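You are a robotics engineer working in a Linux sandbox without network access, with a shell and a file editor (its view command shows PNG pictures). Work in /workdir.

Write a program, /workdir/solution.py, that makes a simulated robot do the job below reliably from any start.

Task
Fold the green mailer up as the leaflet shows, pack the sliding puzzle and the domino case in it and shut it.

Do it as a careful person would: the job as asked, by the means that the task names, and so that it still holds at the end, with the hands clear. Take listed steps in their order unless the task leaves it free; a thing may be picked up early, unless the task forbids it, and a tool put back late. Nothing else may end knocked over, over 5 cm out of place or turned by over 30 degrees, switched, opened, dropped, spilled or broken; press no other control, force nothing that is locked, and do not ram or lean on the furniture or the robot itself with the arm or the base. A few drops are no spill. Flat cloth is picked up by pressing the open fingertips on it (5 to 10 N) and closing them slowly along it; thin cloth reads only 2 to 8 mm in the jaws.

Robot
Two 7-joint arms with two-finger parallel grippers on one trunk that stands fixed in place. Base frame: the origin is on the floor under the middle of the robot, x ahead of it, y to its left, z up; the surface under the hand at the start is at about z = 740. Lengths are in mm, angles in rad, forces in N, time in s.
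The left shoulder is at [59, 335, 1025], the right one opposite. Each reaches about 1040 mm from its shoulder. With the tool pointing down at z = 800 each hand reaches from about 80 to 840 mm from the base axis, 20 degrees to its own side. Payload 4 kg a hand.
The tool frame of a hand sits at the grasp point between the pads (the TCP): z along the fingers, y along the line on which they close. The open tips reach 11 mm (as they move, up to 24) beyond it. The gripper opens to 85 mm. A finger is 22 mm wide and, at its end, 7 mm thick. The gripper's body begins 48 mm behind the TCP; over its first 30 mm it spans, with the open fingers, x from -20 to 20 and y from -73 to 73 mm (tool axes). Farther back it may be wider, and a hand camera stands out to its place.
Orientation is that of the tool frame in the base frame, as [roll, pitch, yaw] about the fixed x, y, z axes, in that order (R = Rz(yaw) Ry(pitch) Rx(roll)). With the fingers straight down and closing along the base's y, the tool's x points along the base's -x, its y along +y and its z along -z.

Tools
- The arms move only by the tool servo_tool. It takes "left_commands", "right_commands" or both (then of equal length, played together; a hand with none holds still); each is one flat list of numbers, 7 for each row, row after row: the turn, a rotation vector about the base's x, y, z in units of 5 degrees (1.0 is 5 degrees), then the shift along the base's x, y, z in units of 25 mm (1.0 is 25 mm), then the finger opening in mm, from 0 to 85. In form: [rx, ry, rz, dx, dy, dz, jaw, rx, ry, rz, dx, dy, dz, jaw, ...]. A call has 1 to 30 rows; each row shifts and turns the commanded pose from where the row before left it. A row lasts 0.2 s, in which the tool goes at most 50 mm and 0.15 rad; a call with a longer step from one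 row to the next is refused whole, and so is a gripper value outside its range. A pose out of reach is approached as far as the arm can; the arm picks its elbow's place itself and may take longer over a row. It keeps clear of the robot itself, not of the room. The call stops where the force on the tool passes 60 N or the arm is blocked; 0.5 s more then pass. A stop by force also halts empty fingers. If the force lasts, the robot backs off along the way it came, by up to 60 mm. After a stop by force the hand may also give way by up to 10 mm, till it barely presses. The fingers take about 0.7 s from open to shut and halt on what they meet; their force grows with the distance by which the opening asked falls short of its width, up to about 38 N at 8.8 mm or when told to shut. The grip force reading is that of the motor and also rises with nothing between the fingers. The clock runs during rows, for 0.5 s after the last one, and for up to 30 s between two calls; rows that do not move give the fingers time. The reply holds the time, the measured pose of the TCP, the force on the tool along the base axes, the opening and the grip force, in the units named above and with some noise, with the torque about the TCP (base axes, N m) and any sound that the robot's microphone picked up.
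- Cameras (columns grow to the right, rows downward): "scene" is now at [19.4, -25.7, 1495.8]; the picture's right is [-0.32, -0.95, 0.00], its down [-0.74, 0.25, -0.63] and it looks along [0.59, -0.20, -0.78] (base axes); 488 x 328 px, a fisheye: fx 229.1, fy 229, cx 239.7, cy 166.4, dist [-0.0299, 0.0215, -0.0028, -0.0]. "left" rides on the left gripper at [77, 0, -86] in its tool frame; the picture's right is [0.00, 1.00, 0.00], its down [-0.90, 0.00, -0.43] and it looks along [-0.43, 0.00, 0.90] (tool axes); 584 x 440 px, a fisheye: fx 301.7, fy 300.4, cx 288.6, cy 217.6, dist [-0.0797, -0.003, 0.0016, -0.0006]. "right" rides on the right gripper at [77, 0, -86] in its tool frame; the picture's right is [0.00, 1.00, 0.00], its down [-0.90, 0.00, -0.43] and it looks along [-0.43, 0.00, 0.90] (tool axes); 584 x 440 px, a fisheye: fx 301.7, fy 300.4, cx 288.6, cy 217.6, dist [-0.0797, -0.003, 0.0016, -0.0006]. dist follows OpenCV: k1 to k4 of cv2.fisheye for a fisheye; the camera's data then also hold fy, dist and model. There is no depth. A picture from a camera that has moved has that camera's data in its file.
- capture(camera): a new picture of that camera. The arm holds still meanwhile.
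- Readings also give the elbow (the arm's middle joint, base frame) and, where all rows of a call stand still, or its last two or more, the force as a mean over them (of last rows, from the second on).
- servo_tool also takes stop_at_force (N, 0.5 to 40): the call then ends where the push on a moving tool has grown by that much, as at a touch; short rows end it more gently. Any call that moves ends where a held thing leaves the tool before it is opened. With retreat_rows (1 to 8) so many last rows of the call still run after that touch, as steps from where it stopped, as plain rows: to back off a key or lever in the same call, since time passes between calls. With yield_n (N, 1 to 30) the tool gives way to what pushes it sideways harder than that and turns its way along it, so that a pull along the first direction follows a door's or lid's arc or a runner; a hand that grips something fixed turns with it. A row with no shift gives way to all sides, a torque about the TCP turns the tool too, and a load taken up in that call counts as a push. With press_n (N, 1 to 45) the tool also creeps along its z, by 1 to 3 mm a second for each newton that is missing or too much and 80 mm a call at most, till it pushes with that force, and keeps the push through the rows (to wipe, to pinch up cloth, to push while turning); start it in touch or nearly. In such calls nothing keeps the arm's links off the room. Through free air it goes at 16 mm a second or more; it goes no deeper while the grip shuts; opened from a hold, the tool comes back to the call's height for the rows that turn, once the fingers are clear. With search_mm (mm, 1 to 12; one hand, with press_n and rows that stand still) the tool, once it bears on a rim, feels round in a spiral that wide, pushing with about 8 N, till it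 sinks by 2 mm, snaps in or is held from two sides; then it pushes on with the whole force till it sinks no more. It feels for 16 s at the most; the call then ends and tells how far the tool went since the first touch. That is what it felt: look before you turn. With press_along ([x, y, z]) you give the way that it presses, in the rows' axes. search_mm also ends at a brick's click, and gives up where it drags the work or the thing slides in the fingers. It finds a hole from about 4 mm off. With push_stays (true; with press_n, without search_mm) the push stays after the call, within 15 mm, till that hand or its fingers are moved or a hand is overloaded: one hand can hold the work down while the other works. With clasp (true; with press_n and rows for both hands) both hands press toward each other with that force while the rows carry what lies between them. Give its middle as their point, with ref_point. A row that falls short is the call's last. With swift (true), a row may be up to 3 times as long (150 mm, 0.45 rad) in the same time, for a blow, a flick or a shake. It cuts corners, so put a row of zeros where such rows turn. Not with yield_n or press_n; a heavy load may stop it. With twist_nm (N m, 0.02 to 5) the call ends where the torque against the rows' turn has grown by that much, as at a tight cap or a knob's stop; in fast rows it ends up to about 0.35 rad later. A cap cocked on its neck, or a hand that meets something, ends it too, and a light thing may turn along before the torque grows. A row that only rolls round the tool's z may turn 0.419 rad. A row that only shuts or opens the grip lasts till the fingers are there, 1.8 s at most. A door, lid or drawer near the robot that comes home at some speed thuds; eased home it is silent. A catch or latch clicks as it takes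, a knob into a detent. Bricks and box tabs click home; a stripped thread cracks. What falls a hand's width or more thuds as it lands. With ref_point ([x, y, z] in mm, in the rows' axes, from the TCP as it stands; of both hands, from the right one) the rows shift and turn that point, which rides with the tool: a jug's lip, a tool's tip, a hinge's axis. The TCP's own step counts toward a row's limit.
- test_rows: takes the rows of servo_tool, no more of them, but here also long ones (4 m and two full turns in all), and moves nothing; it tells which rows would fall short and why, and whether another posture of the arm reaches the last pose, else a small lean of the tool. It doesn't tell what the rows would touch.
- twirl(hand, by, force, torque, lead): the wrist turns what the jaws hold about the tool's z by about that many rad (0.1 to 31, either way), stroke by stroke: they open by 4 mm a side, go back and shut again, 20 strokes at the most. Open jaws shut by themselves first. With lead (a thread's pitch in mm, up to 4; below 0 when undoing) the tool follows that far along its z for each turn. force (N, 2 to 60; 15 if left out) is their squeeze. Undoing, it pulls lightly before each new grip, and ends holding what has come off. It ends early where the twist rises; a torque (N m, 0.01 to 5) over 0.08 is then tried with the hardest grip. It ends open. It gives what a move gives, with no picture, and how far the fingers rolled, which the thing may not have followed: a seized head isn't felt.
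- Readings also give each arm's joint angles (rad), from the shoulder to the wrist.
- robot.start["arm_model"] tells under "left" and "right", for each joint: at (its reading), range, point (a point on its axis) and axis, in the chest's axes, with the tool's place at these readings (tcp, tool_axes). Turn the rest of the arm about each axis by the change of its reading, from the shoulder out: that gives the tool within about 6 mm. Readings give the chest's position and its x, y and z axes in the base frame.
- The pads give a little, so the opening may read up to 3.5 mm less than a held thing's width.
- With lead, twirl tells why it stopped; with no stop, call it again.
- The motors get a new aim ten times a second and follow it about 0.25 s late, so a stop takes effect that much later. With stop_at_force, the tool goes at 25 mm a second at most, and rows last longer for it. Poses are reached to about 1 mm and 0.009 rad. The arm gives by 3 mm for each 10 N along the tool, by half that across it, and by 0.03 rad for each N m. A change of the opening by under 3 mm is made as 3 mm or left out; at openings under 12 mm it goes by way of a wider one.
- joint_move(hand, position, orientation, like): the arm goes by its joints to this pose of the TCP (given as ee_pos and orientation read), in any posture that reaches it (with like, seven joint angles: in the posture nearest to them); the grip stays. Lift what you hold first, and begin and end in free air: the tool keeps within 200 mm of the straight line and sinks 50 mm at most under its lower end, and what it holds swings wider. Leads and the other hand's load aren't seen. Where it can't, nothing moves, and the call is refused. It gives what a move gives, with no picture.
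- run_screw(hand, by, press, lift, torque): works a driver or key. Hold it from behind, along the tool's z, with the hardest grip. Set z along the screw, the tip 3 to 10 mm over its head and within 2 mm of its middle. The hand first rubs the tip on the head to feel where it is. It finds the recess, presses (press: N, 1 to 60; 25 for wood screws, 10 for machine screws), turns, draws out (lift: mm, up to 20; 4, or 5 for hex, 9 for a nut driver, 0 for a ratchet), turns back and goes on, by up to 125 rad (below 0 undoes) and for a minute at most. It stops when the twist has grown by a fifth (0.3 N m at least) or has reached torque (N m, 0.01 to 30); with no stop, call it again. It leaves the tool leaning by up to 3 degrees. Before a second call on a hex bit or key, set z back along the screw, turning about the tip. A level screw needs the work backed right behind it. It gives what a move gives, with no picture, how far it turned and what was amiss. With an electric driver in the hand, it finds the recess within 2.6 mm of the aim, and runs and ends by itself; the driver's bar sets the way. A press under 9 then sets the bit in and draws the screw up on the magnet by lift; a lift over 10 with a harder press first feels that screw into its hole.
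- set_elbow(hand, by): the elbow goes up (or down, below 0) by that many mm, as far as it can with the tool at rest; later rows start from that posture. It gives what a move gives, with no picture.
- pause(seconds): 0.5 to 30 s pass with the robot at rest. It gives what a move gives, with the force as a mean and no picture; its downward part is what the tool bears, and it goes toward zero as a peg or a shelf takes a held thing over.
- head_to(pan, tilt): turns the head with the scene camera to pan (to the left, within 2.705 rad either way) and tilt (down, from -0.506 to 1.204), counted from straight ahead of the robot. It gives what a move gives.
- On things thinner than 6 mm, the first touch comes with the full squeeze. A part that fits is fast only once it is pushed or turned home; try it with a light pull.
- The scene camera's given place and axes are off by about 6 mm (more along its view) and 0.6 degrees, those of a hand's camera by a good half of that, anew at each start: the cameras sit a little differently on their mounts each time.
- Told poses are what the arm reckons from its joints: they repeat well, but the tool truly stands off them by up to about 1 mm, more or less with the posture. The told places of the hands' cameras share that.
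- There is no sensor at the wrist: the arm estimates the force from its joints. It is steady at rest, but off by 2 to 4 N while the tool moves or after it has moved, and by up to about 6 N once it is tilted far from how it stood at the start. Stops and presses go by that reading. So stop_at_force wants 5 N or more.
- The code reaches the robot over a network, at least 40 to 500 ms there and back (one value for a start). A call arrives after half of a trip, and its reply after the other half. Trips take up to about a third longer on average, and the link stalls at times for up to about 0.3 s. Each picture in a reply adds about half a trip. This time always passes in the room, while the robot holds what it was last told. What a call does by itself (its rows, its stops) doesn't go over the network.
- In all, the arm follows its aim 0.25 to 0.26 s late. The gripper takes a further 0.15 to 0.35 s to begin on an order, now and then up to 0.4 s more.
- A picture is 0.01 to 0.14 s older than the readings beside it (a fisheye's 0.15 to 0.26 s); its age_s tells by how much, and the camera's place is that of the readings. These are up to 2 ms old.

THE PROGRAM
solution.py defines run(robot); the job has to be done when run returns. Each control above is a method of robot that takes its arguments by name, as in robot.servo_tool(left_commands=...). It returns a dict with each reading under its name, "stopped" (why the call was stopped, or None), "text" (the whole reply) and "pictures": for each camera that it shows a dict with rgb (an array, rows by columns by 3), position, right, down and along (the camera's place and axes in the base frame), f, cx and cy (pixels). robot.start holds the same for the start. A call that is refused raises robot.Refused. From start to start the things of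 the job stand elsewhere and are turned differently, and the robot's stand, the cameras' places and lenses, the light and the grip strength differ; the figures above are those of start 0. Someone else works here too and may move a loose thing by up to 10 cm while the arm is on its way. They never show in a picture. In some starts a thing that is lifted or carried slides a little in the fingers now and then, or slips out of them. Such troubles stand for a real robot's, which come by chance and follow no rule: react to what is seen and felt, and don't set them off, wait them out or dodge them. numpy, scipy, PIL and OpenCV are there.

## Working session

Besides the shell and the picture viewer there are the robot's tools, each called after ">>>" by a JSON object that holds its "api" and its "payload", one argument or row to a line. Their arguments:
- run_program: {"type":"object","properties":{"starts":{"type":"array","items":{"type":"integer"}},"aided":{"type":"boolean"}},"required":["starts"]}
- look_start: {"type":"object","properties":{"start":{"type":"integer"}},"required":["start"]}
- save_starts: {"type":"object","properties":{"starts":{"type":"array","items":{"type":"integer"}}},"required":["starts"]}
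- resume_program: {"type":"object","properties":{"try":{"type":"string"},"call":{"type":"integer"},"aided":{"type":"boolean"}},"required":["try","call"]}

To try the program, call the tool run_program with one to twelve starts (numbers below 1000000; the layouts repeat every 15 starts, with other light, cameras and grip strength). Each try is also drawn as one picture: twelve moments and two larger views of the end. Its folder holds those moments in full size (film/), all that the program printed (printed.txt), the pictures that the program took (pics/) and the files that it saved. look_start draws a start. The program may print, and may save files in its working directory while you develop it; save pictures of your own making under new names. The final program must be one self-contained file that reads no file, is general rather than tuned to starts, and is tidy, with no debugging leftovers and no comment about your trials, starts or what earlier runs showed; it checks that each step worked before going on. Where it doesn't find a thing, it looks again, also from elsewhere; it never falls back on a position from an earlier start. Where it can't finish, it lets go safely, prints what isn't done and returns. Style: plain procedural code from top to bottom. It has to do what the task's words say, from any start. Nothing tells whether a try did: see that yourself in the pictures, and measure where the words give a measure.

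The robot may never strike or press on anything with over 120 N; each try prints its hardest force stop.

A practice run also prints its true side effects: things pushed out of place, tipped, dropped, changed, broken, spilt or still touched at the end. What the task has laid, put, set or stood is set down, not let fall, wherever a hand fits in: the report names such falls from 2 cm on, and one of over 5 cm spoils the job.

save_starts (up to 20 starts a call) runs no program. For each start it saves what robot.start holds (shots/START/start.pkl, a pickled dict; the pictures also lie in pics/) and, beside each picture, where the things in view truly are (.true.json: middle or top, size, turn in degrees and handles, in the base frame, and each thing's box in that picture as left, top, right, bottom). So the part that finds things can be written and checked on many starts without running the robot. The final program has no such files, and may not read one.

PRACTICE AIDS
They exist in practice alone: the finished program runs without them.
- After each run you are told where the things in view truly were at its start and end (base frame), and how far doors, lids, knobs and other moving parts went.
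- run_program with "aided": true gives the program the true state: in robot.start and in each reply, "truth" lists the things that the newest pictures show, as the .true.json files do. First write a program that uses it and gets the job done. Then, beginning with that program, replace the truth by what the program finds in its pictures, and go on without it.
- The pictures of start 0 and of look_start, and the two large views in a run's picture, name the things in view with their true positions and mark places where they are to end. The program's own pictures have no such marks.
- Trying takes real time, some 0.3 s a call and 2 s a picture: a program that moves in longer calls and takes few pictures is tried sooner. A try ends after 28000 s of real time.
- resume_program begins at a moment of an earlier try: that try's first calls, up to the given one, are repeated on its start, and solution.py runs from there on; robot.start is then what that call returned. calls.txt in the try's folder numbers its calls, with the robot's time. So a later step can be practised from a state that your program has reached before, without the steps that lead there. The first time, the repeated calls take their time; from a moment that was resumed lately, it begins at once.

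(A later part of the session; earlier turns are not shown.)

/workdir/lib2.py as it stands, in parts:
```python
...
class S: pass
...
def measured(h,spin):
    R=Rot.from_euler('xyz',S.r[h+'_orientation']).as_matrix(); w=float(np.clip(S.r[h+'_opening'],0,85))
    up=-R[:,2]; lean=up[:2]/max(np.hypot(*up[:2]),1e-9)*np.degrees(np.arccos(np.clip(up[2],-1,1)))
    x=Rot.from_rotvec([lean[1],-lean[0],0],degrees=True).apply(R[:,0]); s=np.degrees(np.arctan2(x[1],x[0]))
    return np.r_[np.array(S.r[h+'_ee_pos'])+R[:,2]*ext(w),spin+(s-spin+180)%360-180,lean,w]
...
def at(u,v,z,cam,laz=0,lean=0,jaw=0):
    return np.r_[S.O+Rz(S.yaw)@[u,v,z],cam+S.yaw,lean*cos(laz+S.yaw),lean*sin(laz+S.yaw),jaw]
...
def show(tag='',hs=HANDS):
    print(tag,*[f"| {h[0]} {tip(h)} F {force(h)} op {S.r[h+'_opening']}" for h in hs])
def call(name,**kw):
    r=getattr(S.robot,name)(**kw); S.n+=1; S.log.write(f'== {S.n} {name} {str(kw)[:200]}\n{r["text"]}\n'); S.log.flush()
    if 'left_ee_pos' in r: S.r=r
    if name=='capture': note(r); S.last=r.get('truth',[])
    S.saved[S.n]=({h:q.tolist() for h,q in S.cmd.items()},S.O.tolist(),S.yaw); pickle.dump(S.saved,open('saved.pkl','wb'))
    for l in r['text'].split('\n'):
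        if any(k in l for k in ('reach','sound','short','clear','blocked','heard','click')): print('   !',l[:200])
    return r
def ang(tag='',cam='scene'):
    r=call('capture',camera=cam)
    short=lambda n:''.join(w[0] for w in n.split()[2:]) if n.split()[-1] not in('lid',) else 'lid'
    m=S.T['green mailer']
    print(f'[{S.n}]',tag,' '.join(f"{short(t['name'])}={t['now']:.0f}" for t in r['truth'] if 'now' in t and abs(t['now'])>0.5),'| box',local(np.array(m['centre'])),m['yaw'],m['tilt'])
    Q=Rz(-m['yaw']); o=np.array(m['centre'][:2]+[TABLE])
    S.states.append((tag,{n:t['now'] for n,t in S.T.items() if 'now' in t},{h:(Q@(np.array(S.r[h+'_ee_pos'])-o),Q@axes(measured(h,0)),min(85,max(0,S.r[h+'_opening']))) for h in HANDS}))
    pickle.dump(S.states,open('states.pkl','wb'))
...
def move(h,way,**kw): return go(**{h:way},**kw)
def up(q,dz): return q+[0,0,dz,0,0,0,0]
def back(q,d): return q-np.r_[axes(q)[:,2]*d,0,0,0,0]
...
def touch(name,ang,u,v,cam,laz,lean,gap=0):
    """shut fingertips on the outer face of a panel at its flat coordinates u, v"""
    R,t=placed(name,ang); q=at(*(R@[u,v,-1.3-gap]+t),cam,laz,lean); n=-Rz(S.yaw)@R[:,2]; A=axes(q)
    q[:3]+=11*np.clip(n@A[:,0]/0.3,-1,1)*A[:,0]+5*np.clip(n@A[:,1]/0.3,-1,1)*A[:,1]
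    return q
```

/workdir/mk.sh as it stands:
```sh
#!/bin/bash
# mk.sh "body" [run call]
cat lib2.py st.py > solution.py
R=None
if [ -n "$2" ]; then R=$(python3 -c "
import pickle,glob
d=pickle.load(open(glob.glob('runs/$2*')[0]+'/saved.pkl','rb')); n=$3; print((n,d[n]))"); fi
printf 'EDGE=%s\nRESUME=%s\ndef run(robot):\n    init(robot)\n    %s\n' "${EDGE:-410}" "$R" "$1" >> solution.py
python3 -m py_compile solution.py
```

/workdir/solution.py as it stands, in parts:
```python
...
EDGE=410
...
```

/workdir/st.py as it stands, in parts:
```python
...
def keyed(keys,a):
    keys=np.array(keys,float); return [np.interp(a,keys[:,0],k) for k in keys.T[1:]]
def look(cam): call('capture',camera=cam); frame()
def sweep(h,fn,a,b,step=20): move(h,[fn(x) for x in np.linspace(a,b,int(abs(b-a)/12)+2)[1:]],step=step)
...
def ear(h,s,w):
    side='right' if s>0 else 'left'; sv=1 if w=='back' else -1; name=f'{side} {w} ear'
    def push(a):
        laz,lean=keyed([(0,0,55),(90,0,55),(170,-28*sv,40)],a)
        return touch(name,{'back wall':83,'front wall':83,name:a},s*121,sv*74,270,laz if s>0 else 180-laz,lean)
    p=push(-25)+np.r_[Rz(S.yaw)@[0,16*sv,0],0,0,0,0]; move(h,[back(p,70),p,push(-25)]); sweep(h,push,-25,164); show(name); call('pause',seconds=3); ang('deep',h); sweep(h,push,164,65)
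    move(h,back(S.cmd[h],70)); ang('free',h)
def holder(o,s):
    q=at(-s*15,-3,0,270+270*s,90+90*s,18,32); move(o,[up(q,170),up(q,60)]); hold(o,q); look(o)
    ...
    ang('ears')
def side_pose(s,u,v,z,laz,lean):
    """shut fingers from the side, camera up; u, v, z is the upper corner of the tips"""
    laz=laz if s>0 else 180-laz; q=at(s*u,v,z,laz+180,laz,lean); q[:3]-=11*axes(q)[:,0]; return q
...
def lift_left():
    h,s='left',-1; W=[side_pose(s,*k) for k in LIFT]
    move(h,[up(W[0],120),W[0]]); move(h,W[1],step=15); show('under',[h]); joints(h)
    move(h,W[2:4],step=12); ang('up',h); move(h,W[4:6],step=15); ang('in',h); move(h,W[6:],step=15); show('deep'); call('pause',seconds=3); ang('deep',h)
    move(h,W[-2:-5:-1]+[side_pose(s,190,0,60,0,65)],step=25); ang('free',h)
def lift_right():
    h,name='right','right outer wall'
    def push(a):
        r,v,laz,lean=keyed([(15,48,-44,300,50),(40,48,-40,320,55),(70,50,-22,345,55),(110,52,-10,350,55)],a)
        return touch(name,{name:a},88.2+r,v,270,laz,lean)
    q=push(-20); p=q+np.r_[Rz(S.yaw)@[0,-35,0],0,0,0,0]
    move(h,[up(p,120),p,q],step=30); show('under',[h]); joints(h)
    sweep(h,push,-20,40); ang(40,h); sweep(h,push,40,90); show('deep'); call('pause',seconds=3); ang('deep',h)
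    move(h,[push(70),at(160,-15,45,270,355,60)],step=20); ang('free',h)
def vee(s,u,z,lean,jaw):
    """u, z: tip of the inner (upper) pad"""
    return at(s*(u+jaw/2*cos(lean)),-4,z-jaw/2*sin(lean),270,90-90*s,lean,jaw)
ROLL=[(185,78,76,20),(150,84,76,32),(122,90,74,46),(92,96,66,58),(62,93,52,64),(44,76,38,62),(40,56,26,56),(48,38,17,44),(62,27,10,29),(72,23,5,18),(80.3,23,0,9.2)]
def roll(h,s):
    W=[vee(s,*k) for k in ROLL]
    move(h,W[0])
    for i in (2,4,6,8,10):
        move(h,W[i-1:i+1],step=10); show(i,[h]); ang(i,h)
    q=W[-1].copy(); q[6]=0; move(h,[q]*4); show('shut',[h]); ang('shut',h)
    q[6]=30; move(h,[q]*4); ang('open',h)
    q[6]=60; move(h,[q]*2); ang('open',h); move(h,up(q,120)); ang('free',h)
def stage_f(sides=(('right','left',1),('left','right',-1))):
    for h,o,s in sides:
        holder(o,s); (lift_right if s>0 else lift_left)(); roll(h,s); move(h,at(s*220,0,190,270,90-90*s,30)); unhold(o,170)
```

View /workdir/v/a.png

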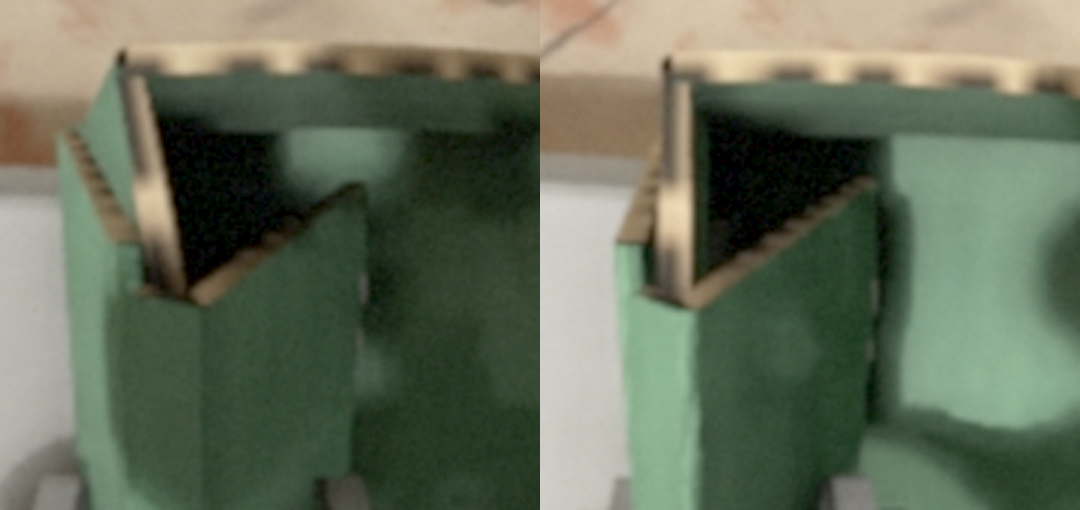

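```bash
cd /workdir
python3 - <<'E'
s=open('st.py').read()
a=s.index('def holder'); b=s.index('def side_pose')
s=s[:a]+'''def grip_pose(h,jaw=0,v=-54.6):
    s=1 if h=='right' else -1; return at(s*22,v,30,270-270*s,90-90*s,18,jaw)
def grab(h):
    q=grip_pose(h,50,-60); move(h,[up(q,170),up(q,60)]); look(h); q=grip_pose(h,50,-60)
    move(h,[up(q,50),q],step=20); move(h,[grip_pose(h,20,-57),grip_pose(h)],step=5); move(h,[grip_pose(h)]*3); show('grab',[h])
def release(h):
    q=S.cmd[h].copy(); q[6]=40; q[2]+=2; move(h,[q]*3); move(h,up(q,170))
def carry(h,x,y,yaw):
    S.O=np.array([x,y,TABLE]); S.yaw=yaw; move(h,grip_pose(h),step=10); ang('carried',h); print(S.T['green mailer']['centre'])
def brace(h,s):
    push=lambda a: touch('back wall',{'back wall':a},s*70,54.6+46,270,90-70*s,58)
    move(h,[back(push(55),70),push(55)]); sweep(h,push,55,100,step=8); show('brace'); call('pause',seconds=3); ang('brace',h)
    sweep(h,push,100,70,step=5); move(h,back(S.cmd[h],70)); ang('braced',h)
def ears(h,s):
    out=90-90*s
    move(h,at(s*190,-60,150,270,out,45)); ear(h,s,'front')
    move(h,[at(s*190,20,90,270,out,55),at(s*190,105,80,270,out,55)]); ear(h,s,'back')
def park(h):
    s=1 if h=='right' else -1; move(h,at(s*200,-20,190,270,90-90*s,25))
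def stage_e():
    park('left'); grab('right'); carry('right',EDGE+25,200,-90); ears('left',-1); park('left'); release('right'); park('right')
    grab('left'); ears('right',1); brace('right',1); park('right')
'''+s[b:]
a=s.index('def stage_f')
s=s[:a]+'''def stage_f(): lift_right(); roll('right',1)
def stage_g(): park('right'); release('left'); park('left'); grab('right'); lift_left(); roll('left',-1)
'''
s=s.replace("{'back wall':83,'front wall':83,name:a}","{'back wall':83,'front wall':90,name:a}")
s=s.replace("(92,96,66,58),(62,93,52,64),(44,76,38,62),(40,56,26,56)","(94,96,66,58),(66,94,52,62),(48,78,38,62),(42,57,26,56)")
open('st.py','w').write(s)
E
./mk.sh "S.n=72; look('left'); stage_e(); stage_f()"
```

```text
(no output)
```

>>> {"api": "resume_program", "payload": {
  "try": "026_start4",
  "call": 72,
  "aided": true
}}

```text
start 4: the program ran to its end; ended at 351 s after 88 calls; force stops 0; side effects: order box front is still touched; picture: runs/032_start4/film.png
truly, at the start (base frame, mm): green mailer middle [556.0, 120.0, 741.0], turned -83.0 degrees; sliding puzzle middle [480.0, -189.0, 754.0], turned -114.0 degrees; green mailer inside top [560.0, 120.0, 743.0], turned -83.0 degrees; domino case middle [573.0, -239.0, 754.0], turned -121.0 degrees; order board middle [529.0, -215.0, 742.0], turned -118.0 degrees; green mailer left outer wall middle [542.0, 239.0, 741.0], turned to -0.0 degrees (shut 90.0, open 0.0); green mailer left front ear middle [459.0, 218.0, 741.0], turned to -0.0 degrees (shut 90.0, open 0.0); green mailer front wall middle [471.0, 109.0, 741.0], turned to 0.0 degrees (shut 90.0, open 0.0); green mailer left wall top middle [537.0, 274.0, 741.0], turned to 0.0 degrees (shut 90.0, open 0.0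); green mailer left back ear middle [627.0, 238.0, 741.0], turned to 0.0 degrees (shut 90.0, open 0.0); green mailer left inner wall middle [533.0, 308.0, 741.0], turned to 0.0 degrees (shut 90.0, open 0.0); green mailer back wall middle [642.0, 131.0, 741.0], turned to -0.0 degrees (shut 90.0, open 0.0); green mailer right inner wall middle [580.0, -68.0, 741.0], turned to 0.0 degrees (shut 90.0, open 0.0); green mailer right wall top middle [575.0, -34.0, 741.0], turned to 0.0 degrees (shut 90.0, open 0.0); green mailer right front ear middle [486.0, 1.0, 741.0], turned to -0.0 degrees (shut 90.0, open 0.0); green mailer right outer wall middle [571.0, 1.0, 741.0], turned to -0.0 degrees (shut 90.0, open 0.0)
truly, at the end (base frame, mm): green mailer middle [439.0, 200.0, 742.0], turned -90.0 degrees; sliding puzzle middle [480.0, -189.0, 754.0], turned -114.0 degrees; green mailer inside top [443.0, 200.0, 744.0], turned -90.0 degrees; domino case middle [573.0, -239.0, 754.0], turned -121.0 degrees; green mailer front wall middle [384.0, 200.0, 773.0], turned to 90.1 degrees (shut 90.0, open 0.0); green mailer left front ear middle [409.0, 283.0, 772.0], turned to 94.8 degrees (shut 90.0, open 0.0); green mailer right lid wing middle [511.0, 100.0, 858.0], turned to 0.1 degrees (shut 90.0, open 0.0); green mailer right inner wall middle [439.0, 99.0, 814.0], turned to 61.4 degrees (shut 90.0, open 0.0); green mailer left back ear middle [474.0, 285.0, 775.0], turned to 90.7 degrees (shut 90.0, open 0.0); green mailer right wall top middle [439.0, 72.0, 795.0], turned to 38.4 degrees (shut 90.0, open 0.0); green mailer left outer wall middle [439.0, 320.0, 742.0], turned to 0.7 degrees (shut 90.0, open 0.0); green mailer back wall middle [498.0, 200.0, 773.0],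 turned to 81.5 degrees (shut 90.0, open 0.0); green mailer right front ear middle [408.0, 115.0, 773.0], turned to 89.5 degrees (shut 90.0, open 0.0); green mailer lid middle [511.0, 201.0, 857.0], turned to -0.3 degrees (shut 90.0, open 0.0); green mailer tuck flap middle [523.0, 201.0, 937.0], turned to -0.0 degrees (shut 90.0, open 0.0); green mailer right back ear middle [474.0, 114.0, 776.0], turned to 87.1 degrees (shut 90.0, open 0.0)
truly, parts that move: green mailer left outer wall turns from 90 (shut) to 0 (open) degrees: -0 at the start, -0 to 1.4 on the way, 0.7 at the end; green mailer left front ear turns from 90 (shut) to 0 (open) degrees: -0 at the start, -13.1 to 164.4 on the way, 94.8 at the end; green mailer front wall turns from 90 (shut) to 0 (open) degrees: 0 at the start, 0 to 92.3 on the way, 90.1 at the end; green mailer left wall top turns from 90 (shut) to 0 (open) degrees: 0 at the start, 0 to 0 on the way, 0 at the end; green mailer left back ear turns from 90 (shut) to 0 (open) degrees: 0 at the start, -11.3 to 156.7 on the way, 90.7 at the end; green mailer left inner wall turns from 90 (shut) to 0 (open) degrees: 0 at the start, 0 to 0 on the way, 0 at the end; green mailer back wall turns from 90 (shut) to 0 (open) degrees: -0 at the start, -0 to 92.5 on the way, 81.5 at the end; green mailer right inner wall turns from 90 (shut) to 0 (open) degrees: 0 at the start, 0 to 110.9 on the way, 61.4 at the end
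ront ear | l [-22.6 -53.   29.6] F [-1.7  0.9  2.4] op 2.7 | r [ 52.5 -32.5  16.8] F [ 3.4  1.  -1.1] op 0.0
[114] deep rfe=164 fw=90 lfe=95 rbe=-13 lbe=91 bw=74 | box [0. 2. 2.] -90.0 0
[117] free fw=90 lfe=95 rfe=95 lbe=91 bw=74 rbe=-13 | box [0. 2. 2.] -90.0 0
right back ear | l [-22.6 -52.6  29.6] F [-1.   0.  -0.6] op 2.7 | r [51.7 34.9 19.3] F [ 4.6 -1.4  0. ] op 0.0
[122] deep rbe=156 fw=90 rfe=95 lfe=95 bw=73 lbe=91 | box [0. 2. 2.] -90.0 0
[125] free fw=90 lfe=95 rbe=90 lbe=91 rfe=94 bw=73 | box [0. 2. 2.] -90.0 0
brace | l [-23.  -54.4  28.8] F [-1.  -1.6  1.7] op 2.7 | r [68.6 62.1 48.6] F [ 4.6  1.5 -2.5] op 0.0
[129] brace fw=92 rbe=90 lfe=95 bw=92 lbe=91 rfe=94 | box [0. 0. 3.] -91.0 2
[132] braced fw=90 lfe=95 lbe=91 rbe=90 bw=85 rfe=94 | box [0. 2. 2.] -90.0 0
under | r [133.3 -50.5 -23.6] F [ 5.5 -1.4  0.4] op 0.0
right [0.77, 1.18, -0.56, 2.32, 2.45, 1.4, -0.23]
[136] 40 fw=89 lfe=95 rfe=94 row=38 lbe=91 low=1 bw=82 rbe=90 | box [-1.  6.  3.] -88.0 1
deep | l [-26.2 -42.   33.6] F [-3.3 11.1  9. ] op 7.1 | r [ 95.3 -19.4  47.9] F [ 11.2 -10.   -3.5] op 0.0
[139] deep fw=89 rfe=94 lfe=95 row=77 lbe=91 rbe=90 low=1 bw=82 | box [-16.  16.   5.] -77.0 2
[141] free riw=1 fw=91 rwt=1 lfe=95 row=42 rfe=94 lbe=91 rbe=90 low=1 bw=80 | box [0. 2. 3.] -90.0 1
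2 | r [129.7  -3.6  68.2] F [ 3.6 -3.3 -1.4] op 45.9
[144] 2 fw=91 riw=1 rwt=2 lfe=95 row=69 rfe=94 rbe=90 lbe=91 low=1 bw=80 | box [0. 2. 3.] -90.0 1
4 | r [87.7 -3.5 70.8] F [ 5.9 -1.3 -0.4] op 62.9
[146] 4 rwt=22 fw=90 riw=12 row=90 rfe=94 lfe=95 rbe=91 lbe=91 low=1 bw=80 | box [-1.  2.  3.] -90.0 1
6 | r [68.3 -4.2 46. ] F [ 4.2 -1.   1.8] op 56.8
[148] 6 rwt=60 riw=44 row=90 fw=90 rfe=95 rbe=92 lfe=95 bw=80 lbe=91 low=1 | box [0. 2. 2.] -90.0 0
8 | r [77.9 -3.2 26.3] F [0.4 1.1 2.4] op 28.9
[150] 8 riw=83 rwt=72 row=89 rfe=93 fw=90 rbe=89 lfe=95 bw=80 lbe=91 low=1 | box [1. 1. 2.] -90.0 0
10 | r [84.9 -4.  25.3] F [-1.3 -0.8  0.3] op 13.6
[152] 10 riw=106 row=90 rwt=70 rfe=90 fw=90 rbe=90 lfe=95 bw=80 lbe=91 low=1 | box [1. 2. 2.] -90.0 1
shut | r [85.9 -3.5 24.5] F [-1.2 -1.4  0.3] op 9.2
[154] shut riw=111 row=90 rwt=69 rfe=90 fw=90 rbe=90 lfe=95 lbe=91 bw=81 low=1 | box [1. 2. 2.] -90.0 0
[156] open row=89 riw=103 rwt=64 rfe=90 fw=90 rbe=89 lfe=95 lbe=91 bw=82 low=1 | box [0. 2. 2.] -90.0 0
[158] open row=88 riw=91 rwt=59 rfe=90 fw=90 rbe=89 lfe=95 lbe=91 bw=82 low=1 | box [0. 2. 2.] -90.0 0
[160] free fw=90 lfe=95 riw=61 lbe=91 rwt=38 low=1 bw=82 rfe=90 rbe=87 | box [0. 2. 2.] -90.0 0
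```

```bash
cd /workdir && python3 - <<'E'
s=open('st.py').read()
s=s.replace("keyed([(15,48,-44,300,50),(40,48,-40,320,55),(70,50,-22,345,55),(110,52,-10,350,55)],a)","keyed([(15,48,-44,300,50),(40,48,-44,320,56),(70,50,-43,335,56),(90,52,-42,340,55)],a)")
s=s.replace("at(160,-15,45,270,355,60)","at(160,-40,45,270,355,60)")
open('st.py','w').write(s)
E
./mk.sh "stage_f()" 032 132; head -20 runs/032_start4/printed.txt
```

```text
grab | r [ 22.5 -54.3  31.3] F [ 1.  -0.2 -1.7] op 2.7
[82] carried fw=90 rfe=-13 bw=80 lfe=-13 rbe=-13 llw=1 lbe=-11 | box [1. 1. 2.] -90.0 0
[436.0, 199.0, 742.0]
left front ear | l [-52.  -32.9  15.9] F [-1.8  0.8  1.4] op 0.0 | r [ 23.2 -54.2  31.4] F [ 1.8 -1.8  0.3] op 2.7
[87] deep lfe=164 fw=90 rfe=-13 lbe=-11 bw=80 llw=1 rbe=-13 | box [1. 1. 2.] -90.0 0
[90] free fw=90 rfe=-13 lfe=95 bw=80 lbe=-11 llw=1 rbe=-13 | box [1. 1. 2.] -90.0 0
left back ear | l [-51.1  36.1  18.2] F [-2.3 -2.5  0.1] op 0.0 | r [ 23.2 -53.3  31.3] F [ 2.2  1.6 -1.7] op 2.7
[95] deep lbe=157 fw=90 lfe=95 bw=74 rfe=-13 llw=1 | box [1. 2. 2.] -90.0 0
[98] free fw=90 rfe=-13 llw=1 lbe=91 lfe=95 bw=74 rbe=-13 | box [1. 2. 2.] -90.0 0
grab | l [-22.6 -52.8  29.6] F [-0.4 -1.6  0.1] op 2.7
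right front ear | l [-22.6 -53.   29.6] F [-1.7  0.9  2.4] op 2.7 | r [ 52.5 -32.5  16.8] F [ 3.4  1.  -1.1] op 0.0
[114] deep rfe=164 fw=90 lfe=95 rbe=-13 lbe=91 bw=74 | box [0. 2. 2.] -90.0 0
[117] free fw=90 lfe=95 rfe=95 lbe=91 bw=74 rbe=-13 | box [0. 2. 2.] -90.0 0
right back ear | l [-22.6 -52.6  29.6] F [-1.   0.  -0.6] op 2.7 | r [51.7 34.9 19.3] F [ 4.6 -1.4  0. ] op 0.0
[122] deep rbe=156 fw=90 rfe=95 lfe=95 bw=73 lbe=91 | box [0. 2. 2.] -90.0 0
[125] free fw=90 lfe=95 rbe=90 lbe=91 rfe=94 bw=73 | box [0. 2. 2.] -90.0 0
brace | l [-23.  -54.4  28.8] F [-1.  -1.6  1.7] op 2.7 | r [68.6 62.1 48.6] F [ 4.6  1.5 -2.5] op 0.0
[129] brace fw=92 rbe=90 lfe=95 bw=92 lbe=91 rfe=94 | box [0. 0. 3.] -91.0 2
[132] braced fw=90 lfe=95 lbe=91 rbe=90 bw=85 rfe=94 | box [0. 2. 2.] -90.0 0
under | r [133.3 -50.5 -23.6] F [ 5.5 -1.4  0.4] op 0.0
```

>>> {"api": "resume_program", "payload": {
  "try": "032_start4",
  "call": 132,
  "aided": true
}}

```text
start 4: the program ran to its end; ended at 349 s after 27 calls; force stops 0; side effects: order box front is still touched; picture: runs/033_start4/film.png
truly, at the start (base frame, mm): green mailer middle [556.0, 120.0, 741.0], turned -83.0 degrees; sliding puzzle middle [480.0, -189.0, 754.0], turned -114.0 degrees; green mailer inside top [560.0, 120.0, 743.0], turned -83.0 degrees; domino case middle [573.0, -239.0, 754.0], turned -121.0 degrees; order board middle [529.0, -215.0, 742.0], turned -118.0 degrees; green mailer left outer wall middle [542.0, 239.0, 741.0], turned to -0.0 degrees (shut 90.0, open 0.0); green mailer left front ear middle [459.0, 218.0, 741.0], turned to -0.0 degrees (shut 90.0, open 0.0); green mailer front wall middle [471.0, 109.0, 741.0], turned to 0.0 degrees (shut 90.0, open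 0.0); green mailer left wall top middle [537.0, 274.0, 741.0], turned to 0.0 degrees (shut 90.0, open 0.0); green mailer left back ear middle [627.0, 238.0, 741.0], turned to 0.0 degrees (shut 90.0, open 0.0); green mailer left inner wall middle [533.0, 308.0, 741.0], turned to 0.0 degrees (shut 90.0, open 0.0); green mailer back wall middle [642.0, 131.0, 741.0], turned to -0.0 degrees (shut 90.0, open 0.0); green mailer right inner wall middle [580.0, -68.0, 741.0], turned to 0.0 degrees (shut 90.0, open 0.0); green mailer right wall top middle [575.0, -34.0, 741.0], turned to 0.0 degrees (shut 90.0, open 0.0); green mailer right front ear middle [486.0, 1.0, 741.0], turned to -0.0 degrees (shut 90.0, open 0.0); green mailer right outer wall middle [571.0, 1.0, 741.0], turned to -0.0 degrees (shut 90.0, open 0.0)
truly, at the end (base frame, mm): green mailer middle [439.0, 200.0, 742.0], turned -90.0 degrees; sliding puzzle middle [480.0, -189.0, 754.0], turned -114.0 degrees; green mailer inside top [443.0, 200.0, 743.0], turned -90.0 degrees; domino case middle [573.0, -239.0, 754.0], turned -121.0 degrees; green mailer front wall middle [384.0, 200.0, 773.0], turned to 90.0 degrees (shut 90.0, open 0.0); green mailer left front ear middle [409.0, 283.0, 772.0], turned to 94.9 degrees (shut 90.0, open 0.0); green mailer right lid wing middle [509.0, 100.0, 857.0], turned to 0.1 degrees (shut 90.0, open 0.0); green mailer right inner wall middle [439.0, 100.0, 811.0], turned to 62.8 degrees (shut 90.0, open 0.0); green mailer left back ear middle [474.0, 284.0, 775.0], turned to 91.0 degrees (shut 90.0, open 0.0); green mailer right wall top middle [439.0, 72.0, 795.0], turned to 40.2 degrees (shut 90.0, open 0.0); green mailer left outer wall middle [439.0, 320.0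, 742.0], turned to 0.5 degrees (shut 90.0, open 0.0); green mailer back wall middle [498.0, 200.0, 773.0], turned to 82.3 degrees (shut 90.0, open 0.0); green mailer right front ear middle [408.0, 115.0, 772.0], turned to 89.4 degrees (shut 90.0, open 0.0); green mailer lid middle [509.0, 200.0, 856.0], turned to -0.5 degrees (shut 90.0, open 0.0); green mailer tuck flap middle [521.0, 200.0, 936.0], turned to -0.0 degrees (shut 90.0, open 0.0); green mailer right back ear middle [473.0, 114.0, 775.0], turned to 87.3 degrees (shut 90.0, open 0.0)
truly, parts that move: green mailer left outer wall turns from 90 (shut) to 0 (open) degrees: -0 at the start, -0 to 0.7 on the way, 0.5 at the end; green mailer left front ear turns from 90 (shut) to 0 (open) degrees: -0 at the start, -13.1 to 164.4 on the way, 94.9 at the end; green mailer front wall turns from 90 (shut) to 0 (open) degrees: 0 at the start, 0 to 92.3 on the way, 90 at the end; green mailer left wall top turns from 90 (shut) to 0 (open) degrees: 0 at the start, 0 to 0 on the way, 0 at the end; green mailer left back ear turns from 90 (shut) to 0 (open) degrees: 0 at the start, -11.3 to 156.7 on the way, 91 at the end; green mailer left inner wall turns from 90 (shut) to 0 (open) degrees: 0 at the start, 0 to 0 on the way, 0 at the end; green mailer back wall turns from 90 (shut) to 0 (open) degrees: -0 at the start, -0 to 92.5 on the way, 82.3 at the end; green mailer right inner wall turns from 90 (shut) to 0 (open) degrees: 0 at the start, -0.1 to 110.6 on the way, 62.8 at the end
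under | r [133.3 -51.  -23.8] F [ 2.1 -0.2  1.1] op 0.0
right [0.7, 1.23, -0.65, 2.32, 2.46, 1.47, -0.16]
[135] 40 fw=90 lfe=95 rfe=94 row=39 lbe=91 low=1 bw=83 rbe=90 | box [0. 4. 3.] -89.0 1
deep | l [-23.  -52.7  29.7] F [-1.8 -0.3  2. ] op 3.1 | r [ 95.  -35.   51.5] F [ 5. -2. -1.] op 0.0
[138] deep fw=90 rfe=94 row=89 lfe=95 rbe=90 lbe=91 low=1 bw=82 | box [0. 2. 2.] -90.0 0
[140] free fw=90 lfe=95 row=47 rfe=94 lbe=91 low=1 bw=82 rbe=90 | box [0. 2. 2.] -90.0 0
2 | r [129.9  -3.5  68.8] F [ 4. -2. -1.] op 45.9
[143] 2 fw=90 riw=1 rwt=1 lfe=95 row=70 rfe=94 rbe=90 lbe=91 low=1 bw=81 | box [0. 2. 2.] -90.0 0
4 | r [87.2 -3.7 70.5] F [ 6.   0.3 -0.3] op 62.9
[145] 4 rwt=23 fw=90 riw=12 row=91 rfe=95 lfe=95 rbe=91 lbe=91 low=1 bw=81 | box [-1.  2.  2.] -90.0 0
6 | r [67.9 -4.4 46.7] F [ 3.9 -0.3  0.6] op 56.4
[147] 6 rwt=71 riw=31 row=90 fw=90 rfe=95 rbe=91 lfe=95 bw=82 lbe=91 low=1 | box [0. 2. 2.] -90.0 0
8 | r [77.7 -2.9 24.8] F [1.8 0.3 0.4] op 28.9
[149] 8 riw=79 row=88 rwt=76 rfe=91 fw=90 rbe=89 lfe=95 bw=82 lbe=91 | box [1. 2. 2.] -90.0 0
10 | r [86.1 -2.9 24.7] F [ 1.6 -0.6  0.1] op 9.2
[151] 10 riw=110 row=90 rwt=70 rfe=90 fw=90 rbe=90 lfe=95 lbe=91 bw=82 | box [1. 2. 2.] -90.0 0
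shut | r [85.9 -3.4 24.2] F [ 1.4 -0.5  0.1] op 9.2
[153] shut riw=110 row=90 rwt=70 rfe=90 fw=90 rbe=90 lfe=95 lbe=91 bw=82 | box [1. 2. 2.] -90.0 0
[155] open row=89 riw=100 rwt=66 rfe=89 fw=90 rbe=89 lfe=95 lbe=91 bw=82 | box [0. 2. 2.] -90.0 0
[157] open row=88 riw=90 rwt=59 rfe=89 fw=90 rbe=89 lfe=95 lbe=91 bw=82 | box [0. 2. 2.] -90.0 0
[159] free fw=90 lfe=95 riw=63 lbe=91 rwt=40 bw=82 rfe=89 rbe=87 | box [0. 2. 2.] -90.0 0
```

```bash
cd /workdir
./mk.sh "
    for i in range(5):
        move('right',up(S.cmd['right'],-6),step=3); show(i,['right']); print(S.r['right_finger_force']); ang(i,'right')
    q=S.cmd['right'].copy(); q[6]=30; q[2]+=28; move('right',[q]*4); ang('open','right')
    q[6]=60; move('right',[q]*2); move('right',up(q,100)); ang('free','right')" 033 153
```

```text
(no output)
```

>>> {"api": "resume_program", "payload": {
  "try": "033_start4",
  "call": 153,
  "aided": true
}}

```text
start 4: the program ran to its end; ended at 356 s after 15 calls; force stops 0; side effects: order box front is still touched; picture: runs/034_start4/film.png
truly, at the start (base frame, mm): green mailer middle [556.0, 120.0, 741.0], turned -83.0 degrees; sliding puzzle middle [480.0, -189.0, 754.0], turned -114.0 degrees; green mailer inside top [560.0, 120.0, 743.0], turned -83.0 degrees; domino case middle [573.0, -239.0, 754.0], turned -121.0 degrees; order board middle [529.0, -215.0, 742.0], turned -118.0 degrees; green mailer left outer wall middle [542.0, 239.0, 741.0], turned to -0.0 degrees (shut 90.0, open 0.0); green mailer left front ear middle [459.0, 218.0, 741.0], turned to -0.0 degrees (shut 90.0, open 0.0); green mailer front wall middle [471.0, 109.0, 741.0], turned to 0.0 degrees (shut 90.0, open 0.0); green mailer left wall top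 middle [537.0, 274.0, 741.0], turned to 0.0 degrees (shut 90.0, open 0.0); green mailer left back ear middle [627.0, 238.0, 741.0], turned to 0.0 degrees (shut 90.0, open 0.0); green mailer left inner wall middle [533.0, 308.0, 741.0], turned to 0.0 degrees (shut 90.0, open 0.0); green mailer back wall middle [642.0, 131.0, 741.0], turned to -0.0 degrees (shut 90.0, open 0.0); green mailer right inner wall middle [580.0, -68.0, 741.0], turned to 0.0 degrees (shut 90.0, open 0.0); green mailer right wall top middle [575.0, -34.0, 741.0], turned to 0.0 degrees (shut 90.0, open 0.0); green mailer right front ear middle [486.0, 1.0, 741.0], turned to -0.0 degrees (shut 90.0, open 0.0); green mailer right outer wall middle [571.0, 1.0, 741.0], turned to -0.0 degrees (shut 90.0, open 0.0)
truly, at the end (base frame, mm): green mailer middle [439.0, 200.0, 742.0], turned -90.0 degrees; sliding puzzle middle [480.0, -189.0, 754.0], turned -114.0 degrees; green mailer inside top [443.0, 200.0, 743.0], turned -90.0 degrees; domino case middle [573.0, -239.0, 754.0], turned -121.0 degrees; green mailer front wall middle [384.0, 200.0, 773.0], turned to 90.0 degrees (shut 90.0, open 0.0); green mailer left front ear middle [409.0, 283.0, 772.0], turned to 94.9 degrees (shut 90.0, open 0.0); green mailer right wall top middle [439.0, 115.0, 806.0], turned to 74.3 degrees (shut 90.0, open 0.0); green mailer right lid wing middle [509.0, 100.0, 857.0], turned to 0.1 degrees (shut 90.0, open 0.0); green mailer right inner wall middle [439.0, 118.0, 776.0], turned to 104.8 degrees (shut 90.0, open 0.0); green mailer left back ear middle [473.0, 284.0, 774.0], turned to 91.0 degrees (shut 90.0, open 0.0); green mailer right outer wall middle [439.0, 111.0, 773.0], turned to 89.8 degrees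 (shut 90.0, open 0.0); green mailer right front ear middle [408.0, 115.0, 772.0], turned to 89.5 degrees (shut 90.0, open 0.0); green mailer right back ear middle [473.0, 115.0, 775.0], turned to 89.7 degrees (shut 90.0, open 0.0); green mailer left outer wall middle [439.0, 320.0, 742.0], turned to 0.5 degrees (shut 90.0, open 0.0); green mailer lid middle [509.0, 200.0, 857.0], turned to -0.5 degrees (shut 90.0, open 0.0); green mailer back wall middle [497.0, 200.0, 773.0], turned to 82.6 degrees (shut 90.0, open 0.0)
truly, parts that move: green mailer left outer wall turns from 90 (shut) to 0 (open) degrees: -0 at the start, -0 to 0.7 on the way, 0.5 at the end; green mailer left front ear turns from 90 (shut) to 0 (open) degrees: -0 at the start, -0 to 94.9 on the way, 94.9 at the end; green mailer front wall turns from 90 (shut) to 0 (open) degrees: 0 at the start, 0 to 90.3 on the way, 90 at the end; green mailer left wall top turns from 90 (shut) to 0 (open) degrees: 0 at the start, 0 to 0 on the way, 0 at the end; green mailer left back ear turns from 90 (shut) to 0 (open) degrees: 0 at the start, 0 to 91.1 on the way, 91 at the end; green mailer left inner wall turns from 90 (shut) to 0 (open) degrees: 0 at the start, 0 to 0 on the way, 0 at the end; green mailer back wall turns from 90 (shut) to 0 (open) degrees: -0 at the start, -0 to 85.1 on the way, 82.6 at the end; green mailer right inner wall turns from 90 (shut) to 0 (open) degrees: 0 at the start, -0.1 to 110.6 on the way, 104.8 at the end
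0 | r [85.6 -3.1 24.1] F [ 2.8 -1.3 10.4] op 9.2
38.4
[155] 0 riw=111 row=90 rwt=69 rfe=90 fw=90 rbe=90 lfe=95 lbe=91 bw=82 | box [0. 2. 2.] -90.0 0
1 | r [85.4 -2.9 24. ] F [ 5.6 -4.5 22.3] op 9.2
38.5
[157] 1 riw=110 row=90 rwt=70 rfe=90 fw=90 rbe=90 lfe=95 lbe=91 bw=82 | box [0. 2. 2.] -90.0 0
2 | r [85.3 -2.9 23.8] F [ 8.9 -7.  29.9] op 9.2
38.5
[159] 2 riw=110 row=90 rwt=70 rfe=90 fw=90 rbe=90 lfe=95 lbe=91 bw=82 | box [0. 2. 2.] -90.0 0
3 | r [85.2 -2.8 23.7] F [10.9 -8.6 38.9] op 9.2
38.1
[161] 3 riw=110 row=90 rwt=71 rfe=90 fw=90 rbe=90 lfe=95 lbe=91 bw=82 | box [0. 2. 2.] -90.0 0
4 | r [84.9 -2.7 23.3] F [ 14.1 -12.   48.5] op 9.2
38.4
[163] 4 riw=105 row=90 rwt=75 rfe=90 fw=90 rbe=90 lfe=95 lbe=91 bw=82 | box [0. 2. 2.] -90.0 0
[165] open riw=105 row=90 rwt=74 rfe=90 fw=90 rbe=90 lfe=95 lbe=91 bw=83 | box [0. 2. 2.] -90.0 0
[168] free fw=90 lfe=95 rwt=74 lbe=91 riw=105 row=90 rfe=90 rbe=90 bw=83 | box [0. 2. 2.] -90.0 0
```

```bash
cd /workdir && grep -i -n "sound\|click\|heard\|thud" runs/03[2-4]*/log.txt | head; sed -n '/^== 162/,/^== 163/p' runs/034_start4/log.txt | cut -c1-200; python3 - <<'E'
import cv2,glob,numpy as np
f=sorted(glob.glob('runs/034_start4/pics/*.png')); print(f)
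ims=[cv2.resize(cv2.imread(f[i])[95:335,200:380],None,fx=3,fy=3,interpolation=cv2.INTER_CUBIC) for i in (-2,)]+[cv2.resize(cv2.imread(f[-1])[130:290,220:340],None,fx=4.5,fy=4.5,interpolation=cv2.INTER_CUBIC)]
ims=[np.clip(255*(i/255.)**0.6,0,255).astype(np.uint8) for i in ims]
cv2.imwrite('v/a.png',np.hstack(ims))
E
```

```text
== 162 servo_tool {'right_commands': [0.0, 0.0, 0.0, 0.0, 0.0, -0.12, 0.0, 0.0, 0.0, 0.0, 0.0, 0.0, -0.12, 0.0]}
t: 350.2
left_ee_pos: [384.2, 230.2, 792.6]
left_orientation: [-3.141, 0.309, 1.569]
left_ft_force: [1.8, 3.0, 1.0]
left_wrist_torque: [-0.07, 0.1, 0.13]
left_opening: 2.7
left_finger_force: 34.1
left_joint angles: [-0.332, 0.611, -0.468, 2.239, -0.147, 0.33, -1.489]
left_elbow: [284.1, 413.8, 1371.0]
right_ee_pos: [434.1, 115.1, 787.6]
right_orientation: [3.142, 0.007, 3.142]
right_ft_force: [-12.0, -14.1, 48.5]
right_wrist_torque: [-0.17, 0.16, 0.18]
right_opening: 9.2
right_finger_force: 38.4
right_joint angles: [1.096, 0.929, 0.433, 1.326, 2.728, -0.972, -0.585]
right_elbow: [220.1, -32.0, 1275.1]
right joints allow a turn about the tool's z of: [2.793, -3.84]
chest position: [-0.8, -0.3, 1024.7]
chest axes: [[1.0, 0.0, 0.0009], [0.0, 1.0, 0.0004], [-0.0009, -0.0004, 1.0]]
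head pan, tilt: [0.403, 0.785]
== 163 capture {'camera': 'right'}
['runs/034_start4/pics/190_right.png', 'runs/034_start4/pics/193_right.png', 'runs/034_start4/pics/195_right.png', 'runs/034_start4/pics/197_right.png', 'runs/034_start4/pics/199_right.png', 'runs/034_start4/pics/201_right.png', 'runs/034_start4/pics/203_right.png', 'runs/034_start4/pics/206_right.png']
```

View /workdir/v/a.png

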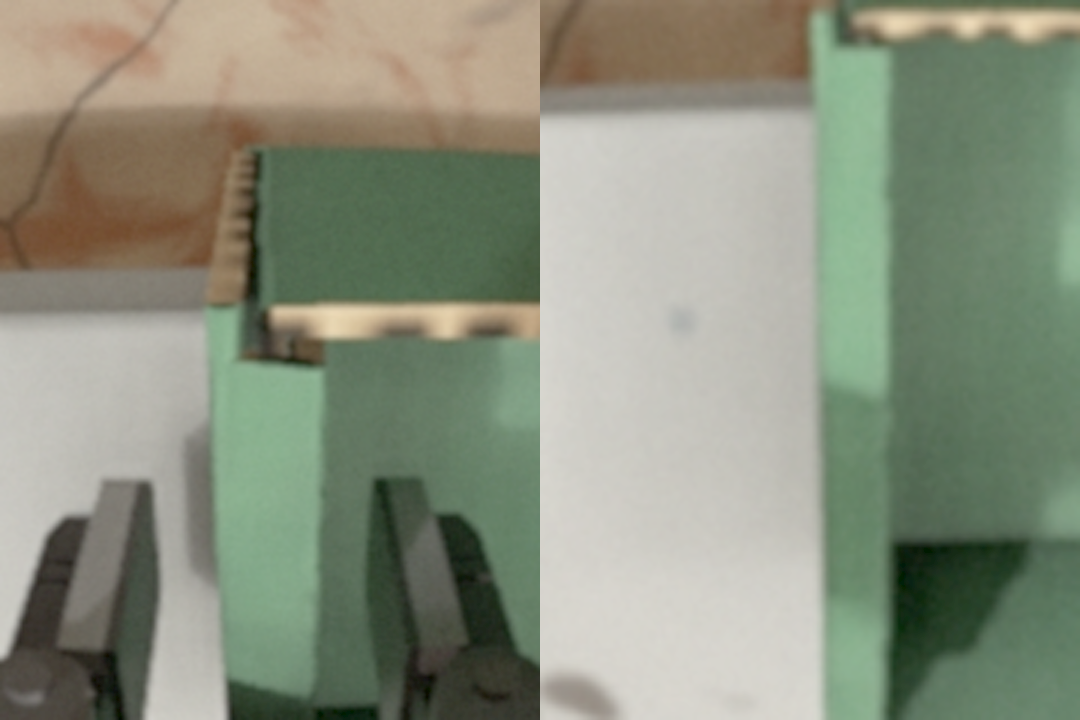

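```bash
cd /workdir && ./mk.sh "
    look('right'); q=at(85,-4,68,270); move('right',[up(q,60),up(q,60),up(q,5)]); move('right',q,step=3); show('touch',['right'])
    for i in range(5):
        move('right',up(S.cmd['right'],-5),step=3); show(i,['right']); ang(i,'right')
    move('right',up(q,60)); ang('free','right')" 034 168
```

```text
(no output)
```

>>> {"api": "resume_program", "payload": {
  "try": "034_start4",
  "call": 168,
  "aided": true
}}

```text
start 4: the program ran to its end; ended at 369 s after 15 calls; force stops 0; side effects: order box front is still touched; picture: runs/035_start4/film.png
truly, at the start (base frame, mm): green mailer middle [556.0, 120.0, 741.0], turned -83.0 degrees; sliding puzzle middle [480.0, -189.0, 754.0], turned -114.0 degrees; green mailer inside top [560.0, 120.0, 743.0], turned -83.0 degrees; domino case middle [573.0, -239.0, 754.0], turned -121.0 degrees; order board middle [529.0, -215.0, 742.0], turned -118.0 degrees; green mailer left outer wall middle [542.0, 239.0, 741.0], turned to -0.0 degrees (shut 90.0, open 0.0); green mailer left front ear middle [459.0, 218.0, 741.0], turned to -0.0 degrees (shut 90.0, open 0.0); green mailer front wall middle [471.0, 109.0, 741.0], turned to 0.0 degrees (shut 90.0, open 0.0); green mailer left wall top middle [537.0, 274.0, 741.0], turned to 0.0 degrees (shut 90.0, open 0.0); green mailer left back ear middle [627.0, 238.0, 741.0], turned to 0.0 degrees (shut 90.0, open 0.0); green mailer left inner wall middle [533.0, 308.0, 741.0], turned to 0.0 degrees (shut 90.0, open 0.0); green mailer back wall middle [642.0, 131.0, 741.0], turned to -0.0 degrees (shut 90.0, open 0.0); green mailer right inner wall middle [580.0, -68.0, 741.0], turned to 0.0 degrees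 (shut 90.0, open 0.0); green mailer right wall top middle [575.0, -34.0, 741.0], turned to 0.0 degrees (shut 90.0, open 0.0); green mailer right front ear middle [486.0, 1.0, 741.0], turned to -0.0 degrees (shut 90.0, open 0.0); green mailer right outer wall middle [571.0, 1.0, 741.0], turned to -0.0 degrees (shut 90.0, open 0.0)
truly, at the end (base frame, mm): green mailer middle [439.0, 200.0, 742.0], turned -90.0 degrees; sliding puzzle middle [480.0, -189.0, 754.0], turned -114.0 degrees; green mailer inside top [443.0, 200.0, 743.0], turned -90.0 degrees; domino case middle [573.0, -239.0, 754.0], turned -121.0 degrees; green mailer front wall middle [384.0, 200.0, 773.0], turned to 90.0 degrees (shut 90.0, open 0.0); green mailer left front ear middle [409.0, 283.0, 772.0], turned to 94.9 degrees (shut 90.0, open 0.0); green mailer right lid wing middle [498.0, 99.0, 858.0], turned to 0.1 degrees (shut 90.0, open 0.0); green mailer right wall top middle [439.0, 114.0, 804.0], turned to 91.4 degrees (shut 90.0, open 0.0); green mailer left back ear middle [471.0, 284.0, 772.0], turned to 91.0 degrees (shut 90.0, open 0.0); green mailer lid middle [498.0, 200.0, 857.0], turned to -0.5 degrees (shut 90.0, open 0.0); green mailer back wall middle [494.0, 200.0, 773.0], turned to 87.9 degrees (shut 90.0, open 0.0); green mailer left outer wall middle [439.0, 320.0, 742.0], turned to 0.5 degrees (shut 90.0, open 0.0); green mailer tuck flap middle [502.0, 200.0, 938.0], turned to -0.0 degrees (shut 90.0, open 0.0); green mailer right inner wall middle [439.0, 118.0, 773.0], turned to 87.9 degrees (shut 90.0, open 0.0); green mailer right outer wall middle [439.0, 111.0, 773.0], turned to 89.6 degrees (shut 90.0, open 0.0); green mailer right front ear middle [408.0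, 115.0, 772.0], turned to 89.5 degrees (shut 90.0, open 0.0)
truly, parts that move: green mailer left outer wall turns from 90 (shut) to 0 (open) degrees: -0 at the start, -0 to 0.5 on the way, 0.5 at the end; green mailer left front ear turns from 90 (shut) to 0 (open) degrees: -0 at the start, -0 to 94.9 on the way, 94.9 at the end; green mailer front wall turns from 90 (shut) to 0 (open) degrees: 0 at the start, 0 to 90.1 on the way, 90 at the end; green mailer left wall top turns from 90 (shut) to 0 (open) degrees: 0 at the start, 0 to 0 on the way, 0 at the end; green mailer left back ear turns from 90 (shut) to 0 (open) degrees: 0 at the start, 0 to 91 on the way, 91 at the end; green mailer left inner wall turns from 90 (shut) to 0 (open) degrees: 0 at the start, 0 to 0 on the way, 0 at the end; green mailer back wall turns from 90 (shut) to 0 (open) degrees: -0 at the start, -0 to 87.9 on the way, 87.9 at the end; green mailer right inner wall turns from 90 (shut) to 0 (open) degrees: 0 at the start, 0 to 110.6 on the way, 87.9 at the end
touch | r [86.6 -3.2 68.4] F [ 1.8  0.4 -2.5] op 0.0
0 | r [85.9 -3.1 66.7] F [1.4 0.5 1.4] op 0.0
[173] 0 rwt=75 fw=90 riw=104 row=90 lfe=95 rfe=90 rbe=90 lbe=91 bw=83 | box [0. 0. 2.] -90.0 0
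1 | r [85.1 -3.  66. ] F [ 2.3 -1.2  9.2] op 0.0
[175] 1 rwt=79 fw=90 riw=100 row=90 lfe=95 rfe=90 rbe=91 lbe=91 bw=83 | box [0. 0. 2.] -90.0 0
   ! heard: click, click
2 | r [85.  -3.  65.7] F [ 4.5 -2.9 15.7] op 0.0
[177] 2 rwt=80 fw=90 riw=100 row=90 lfe=95 rfe=90 rbe=91 lbe=91 bw=87 | box [0. 0. 2.] -90.0 0
3 | r [84.8 -3.  65.1] F [ 6.3 -4.8 22.9] op 0.0
[179] 3 rwt=88 fw=90 riw=92 row=90 lfe=95 rfe=90 rbe=90 lbe=91 bw=87 | box [0. 0. 1.] -90.0 0
4 | r [84.7 -2.9 64.8] F [ 8.3 -6.5 29.8] op 0.0
[181] 4 rwt=92 fw=90 row=90 riw=88 lfe=95 rfe=90 rbe=90 lbe=91 bw=87 | box [0. 0. 2.] -90.0 0
[183] free fw=90 lfe=95 rwt=91 lbe=91 bw=88 riw=88 row=90 rfe=90 | box [0. 0. 2.] -90.0 0
```

```bash
cd /workdir
python3 - <<'E'
s=open('st.py').read()
a=s.index('def roll('); b=s.index('def stage_f')
s=s[:a]+'''def press(h,push,f0,sink=99):
    z0=measured(h,0)[2]
    for i in range(14):
        e=np.array(S.r[h+'_ft_force'])-f0-[0,0,push]
        if e[2]>-2.5 or z0-measured(h,0)[2]>sink: break
        move(h,S.cmd[h]+np.r_[np.clip(e/[1.8,1.8,1.6],-5,5),0,0,0,0],step=3); show(f'press {i}',[h])
def relax(h,jaw=None):
    q=np.r_[measured(h,0)[:3],S.cmd[h][3:]]; move(h,q,step=8)
def roll(h,s):
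    W=[vee(s,*k) for k in ROLL]
    move(h,W[0]); move(h,W[1:7],step=10); ang(6,h); move(h,W[7:],step=8); show('crimp',[h]); ang('crimp',h)
    f0=np.array(S.r[h+'_ft_force']); q=W[-1].copy(); q[6]=5; move(h,[q]*4); print(S.r[h+'_finger_force'])
    press(h,50,f0,4); ang('slid',h); relax(h)
    q[6]=34; move(h,[q]*4); move(h,up(q,75)); ang('open',h)
    q=at(s*85,-4,68,270); move(h,[up(q,30)]*4); move(h,up(q,3),step=10); f0=np.array(S.r[h+'_ft_force']); move(h,up(q,-5),step=4)
    press(h,32,f0); relax(h); move(h,up(q,100)); ang('free',h)
'''+s[b:]
open('st.py','w').write(s)
E
./mk.sh "roll('right',1); stage_g()" 033 140
```

```text
(no output)
```

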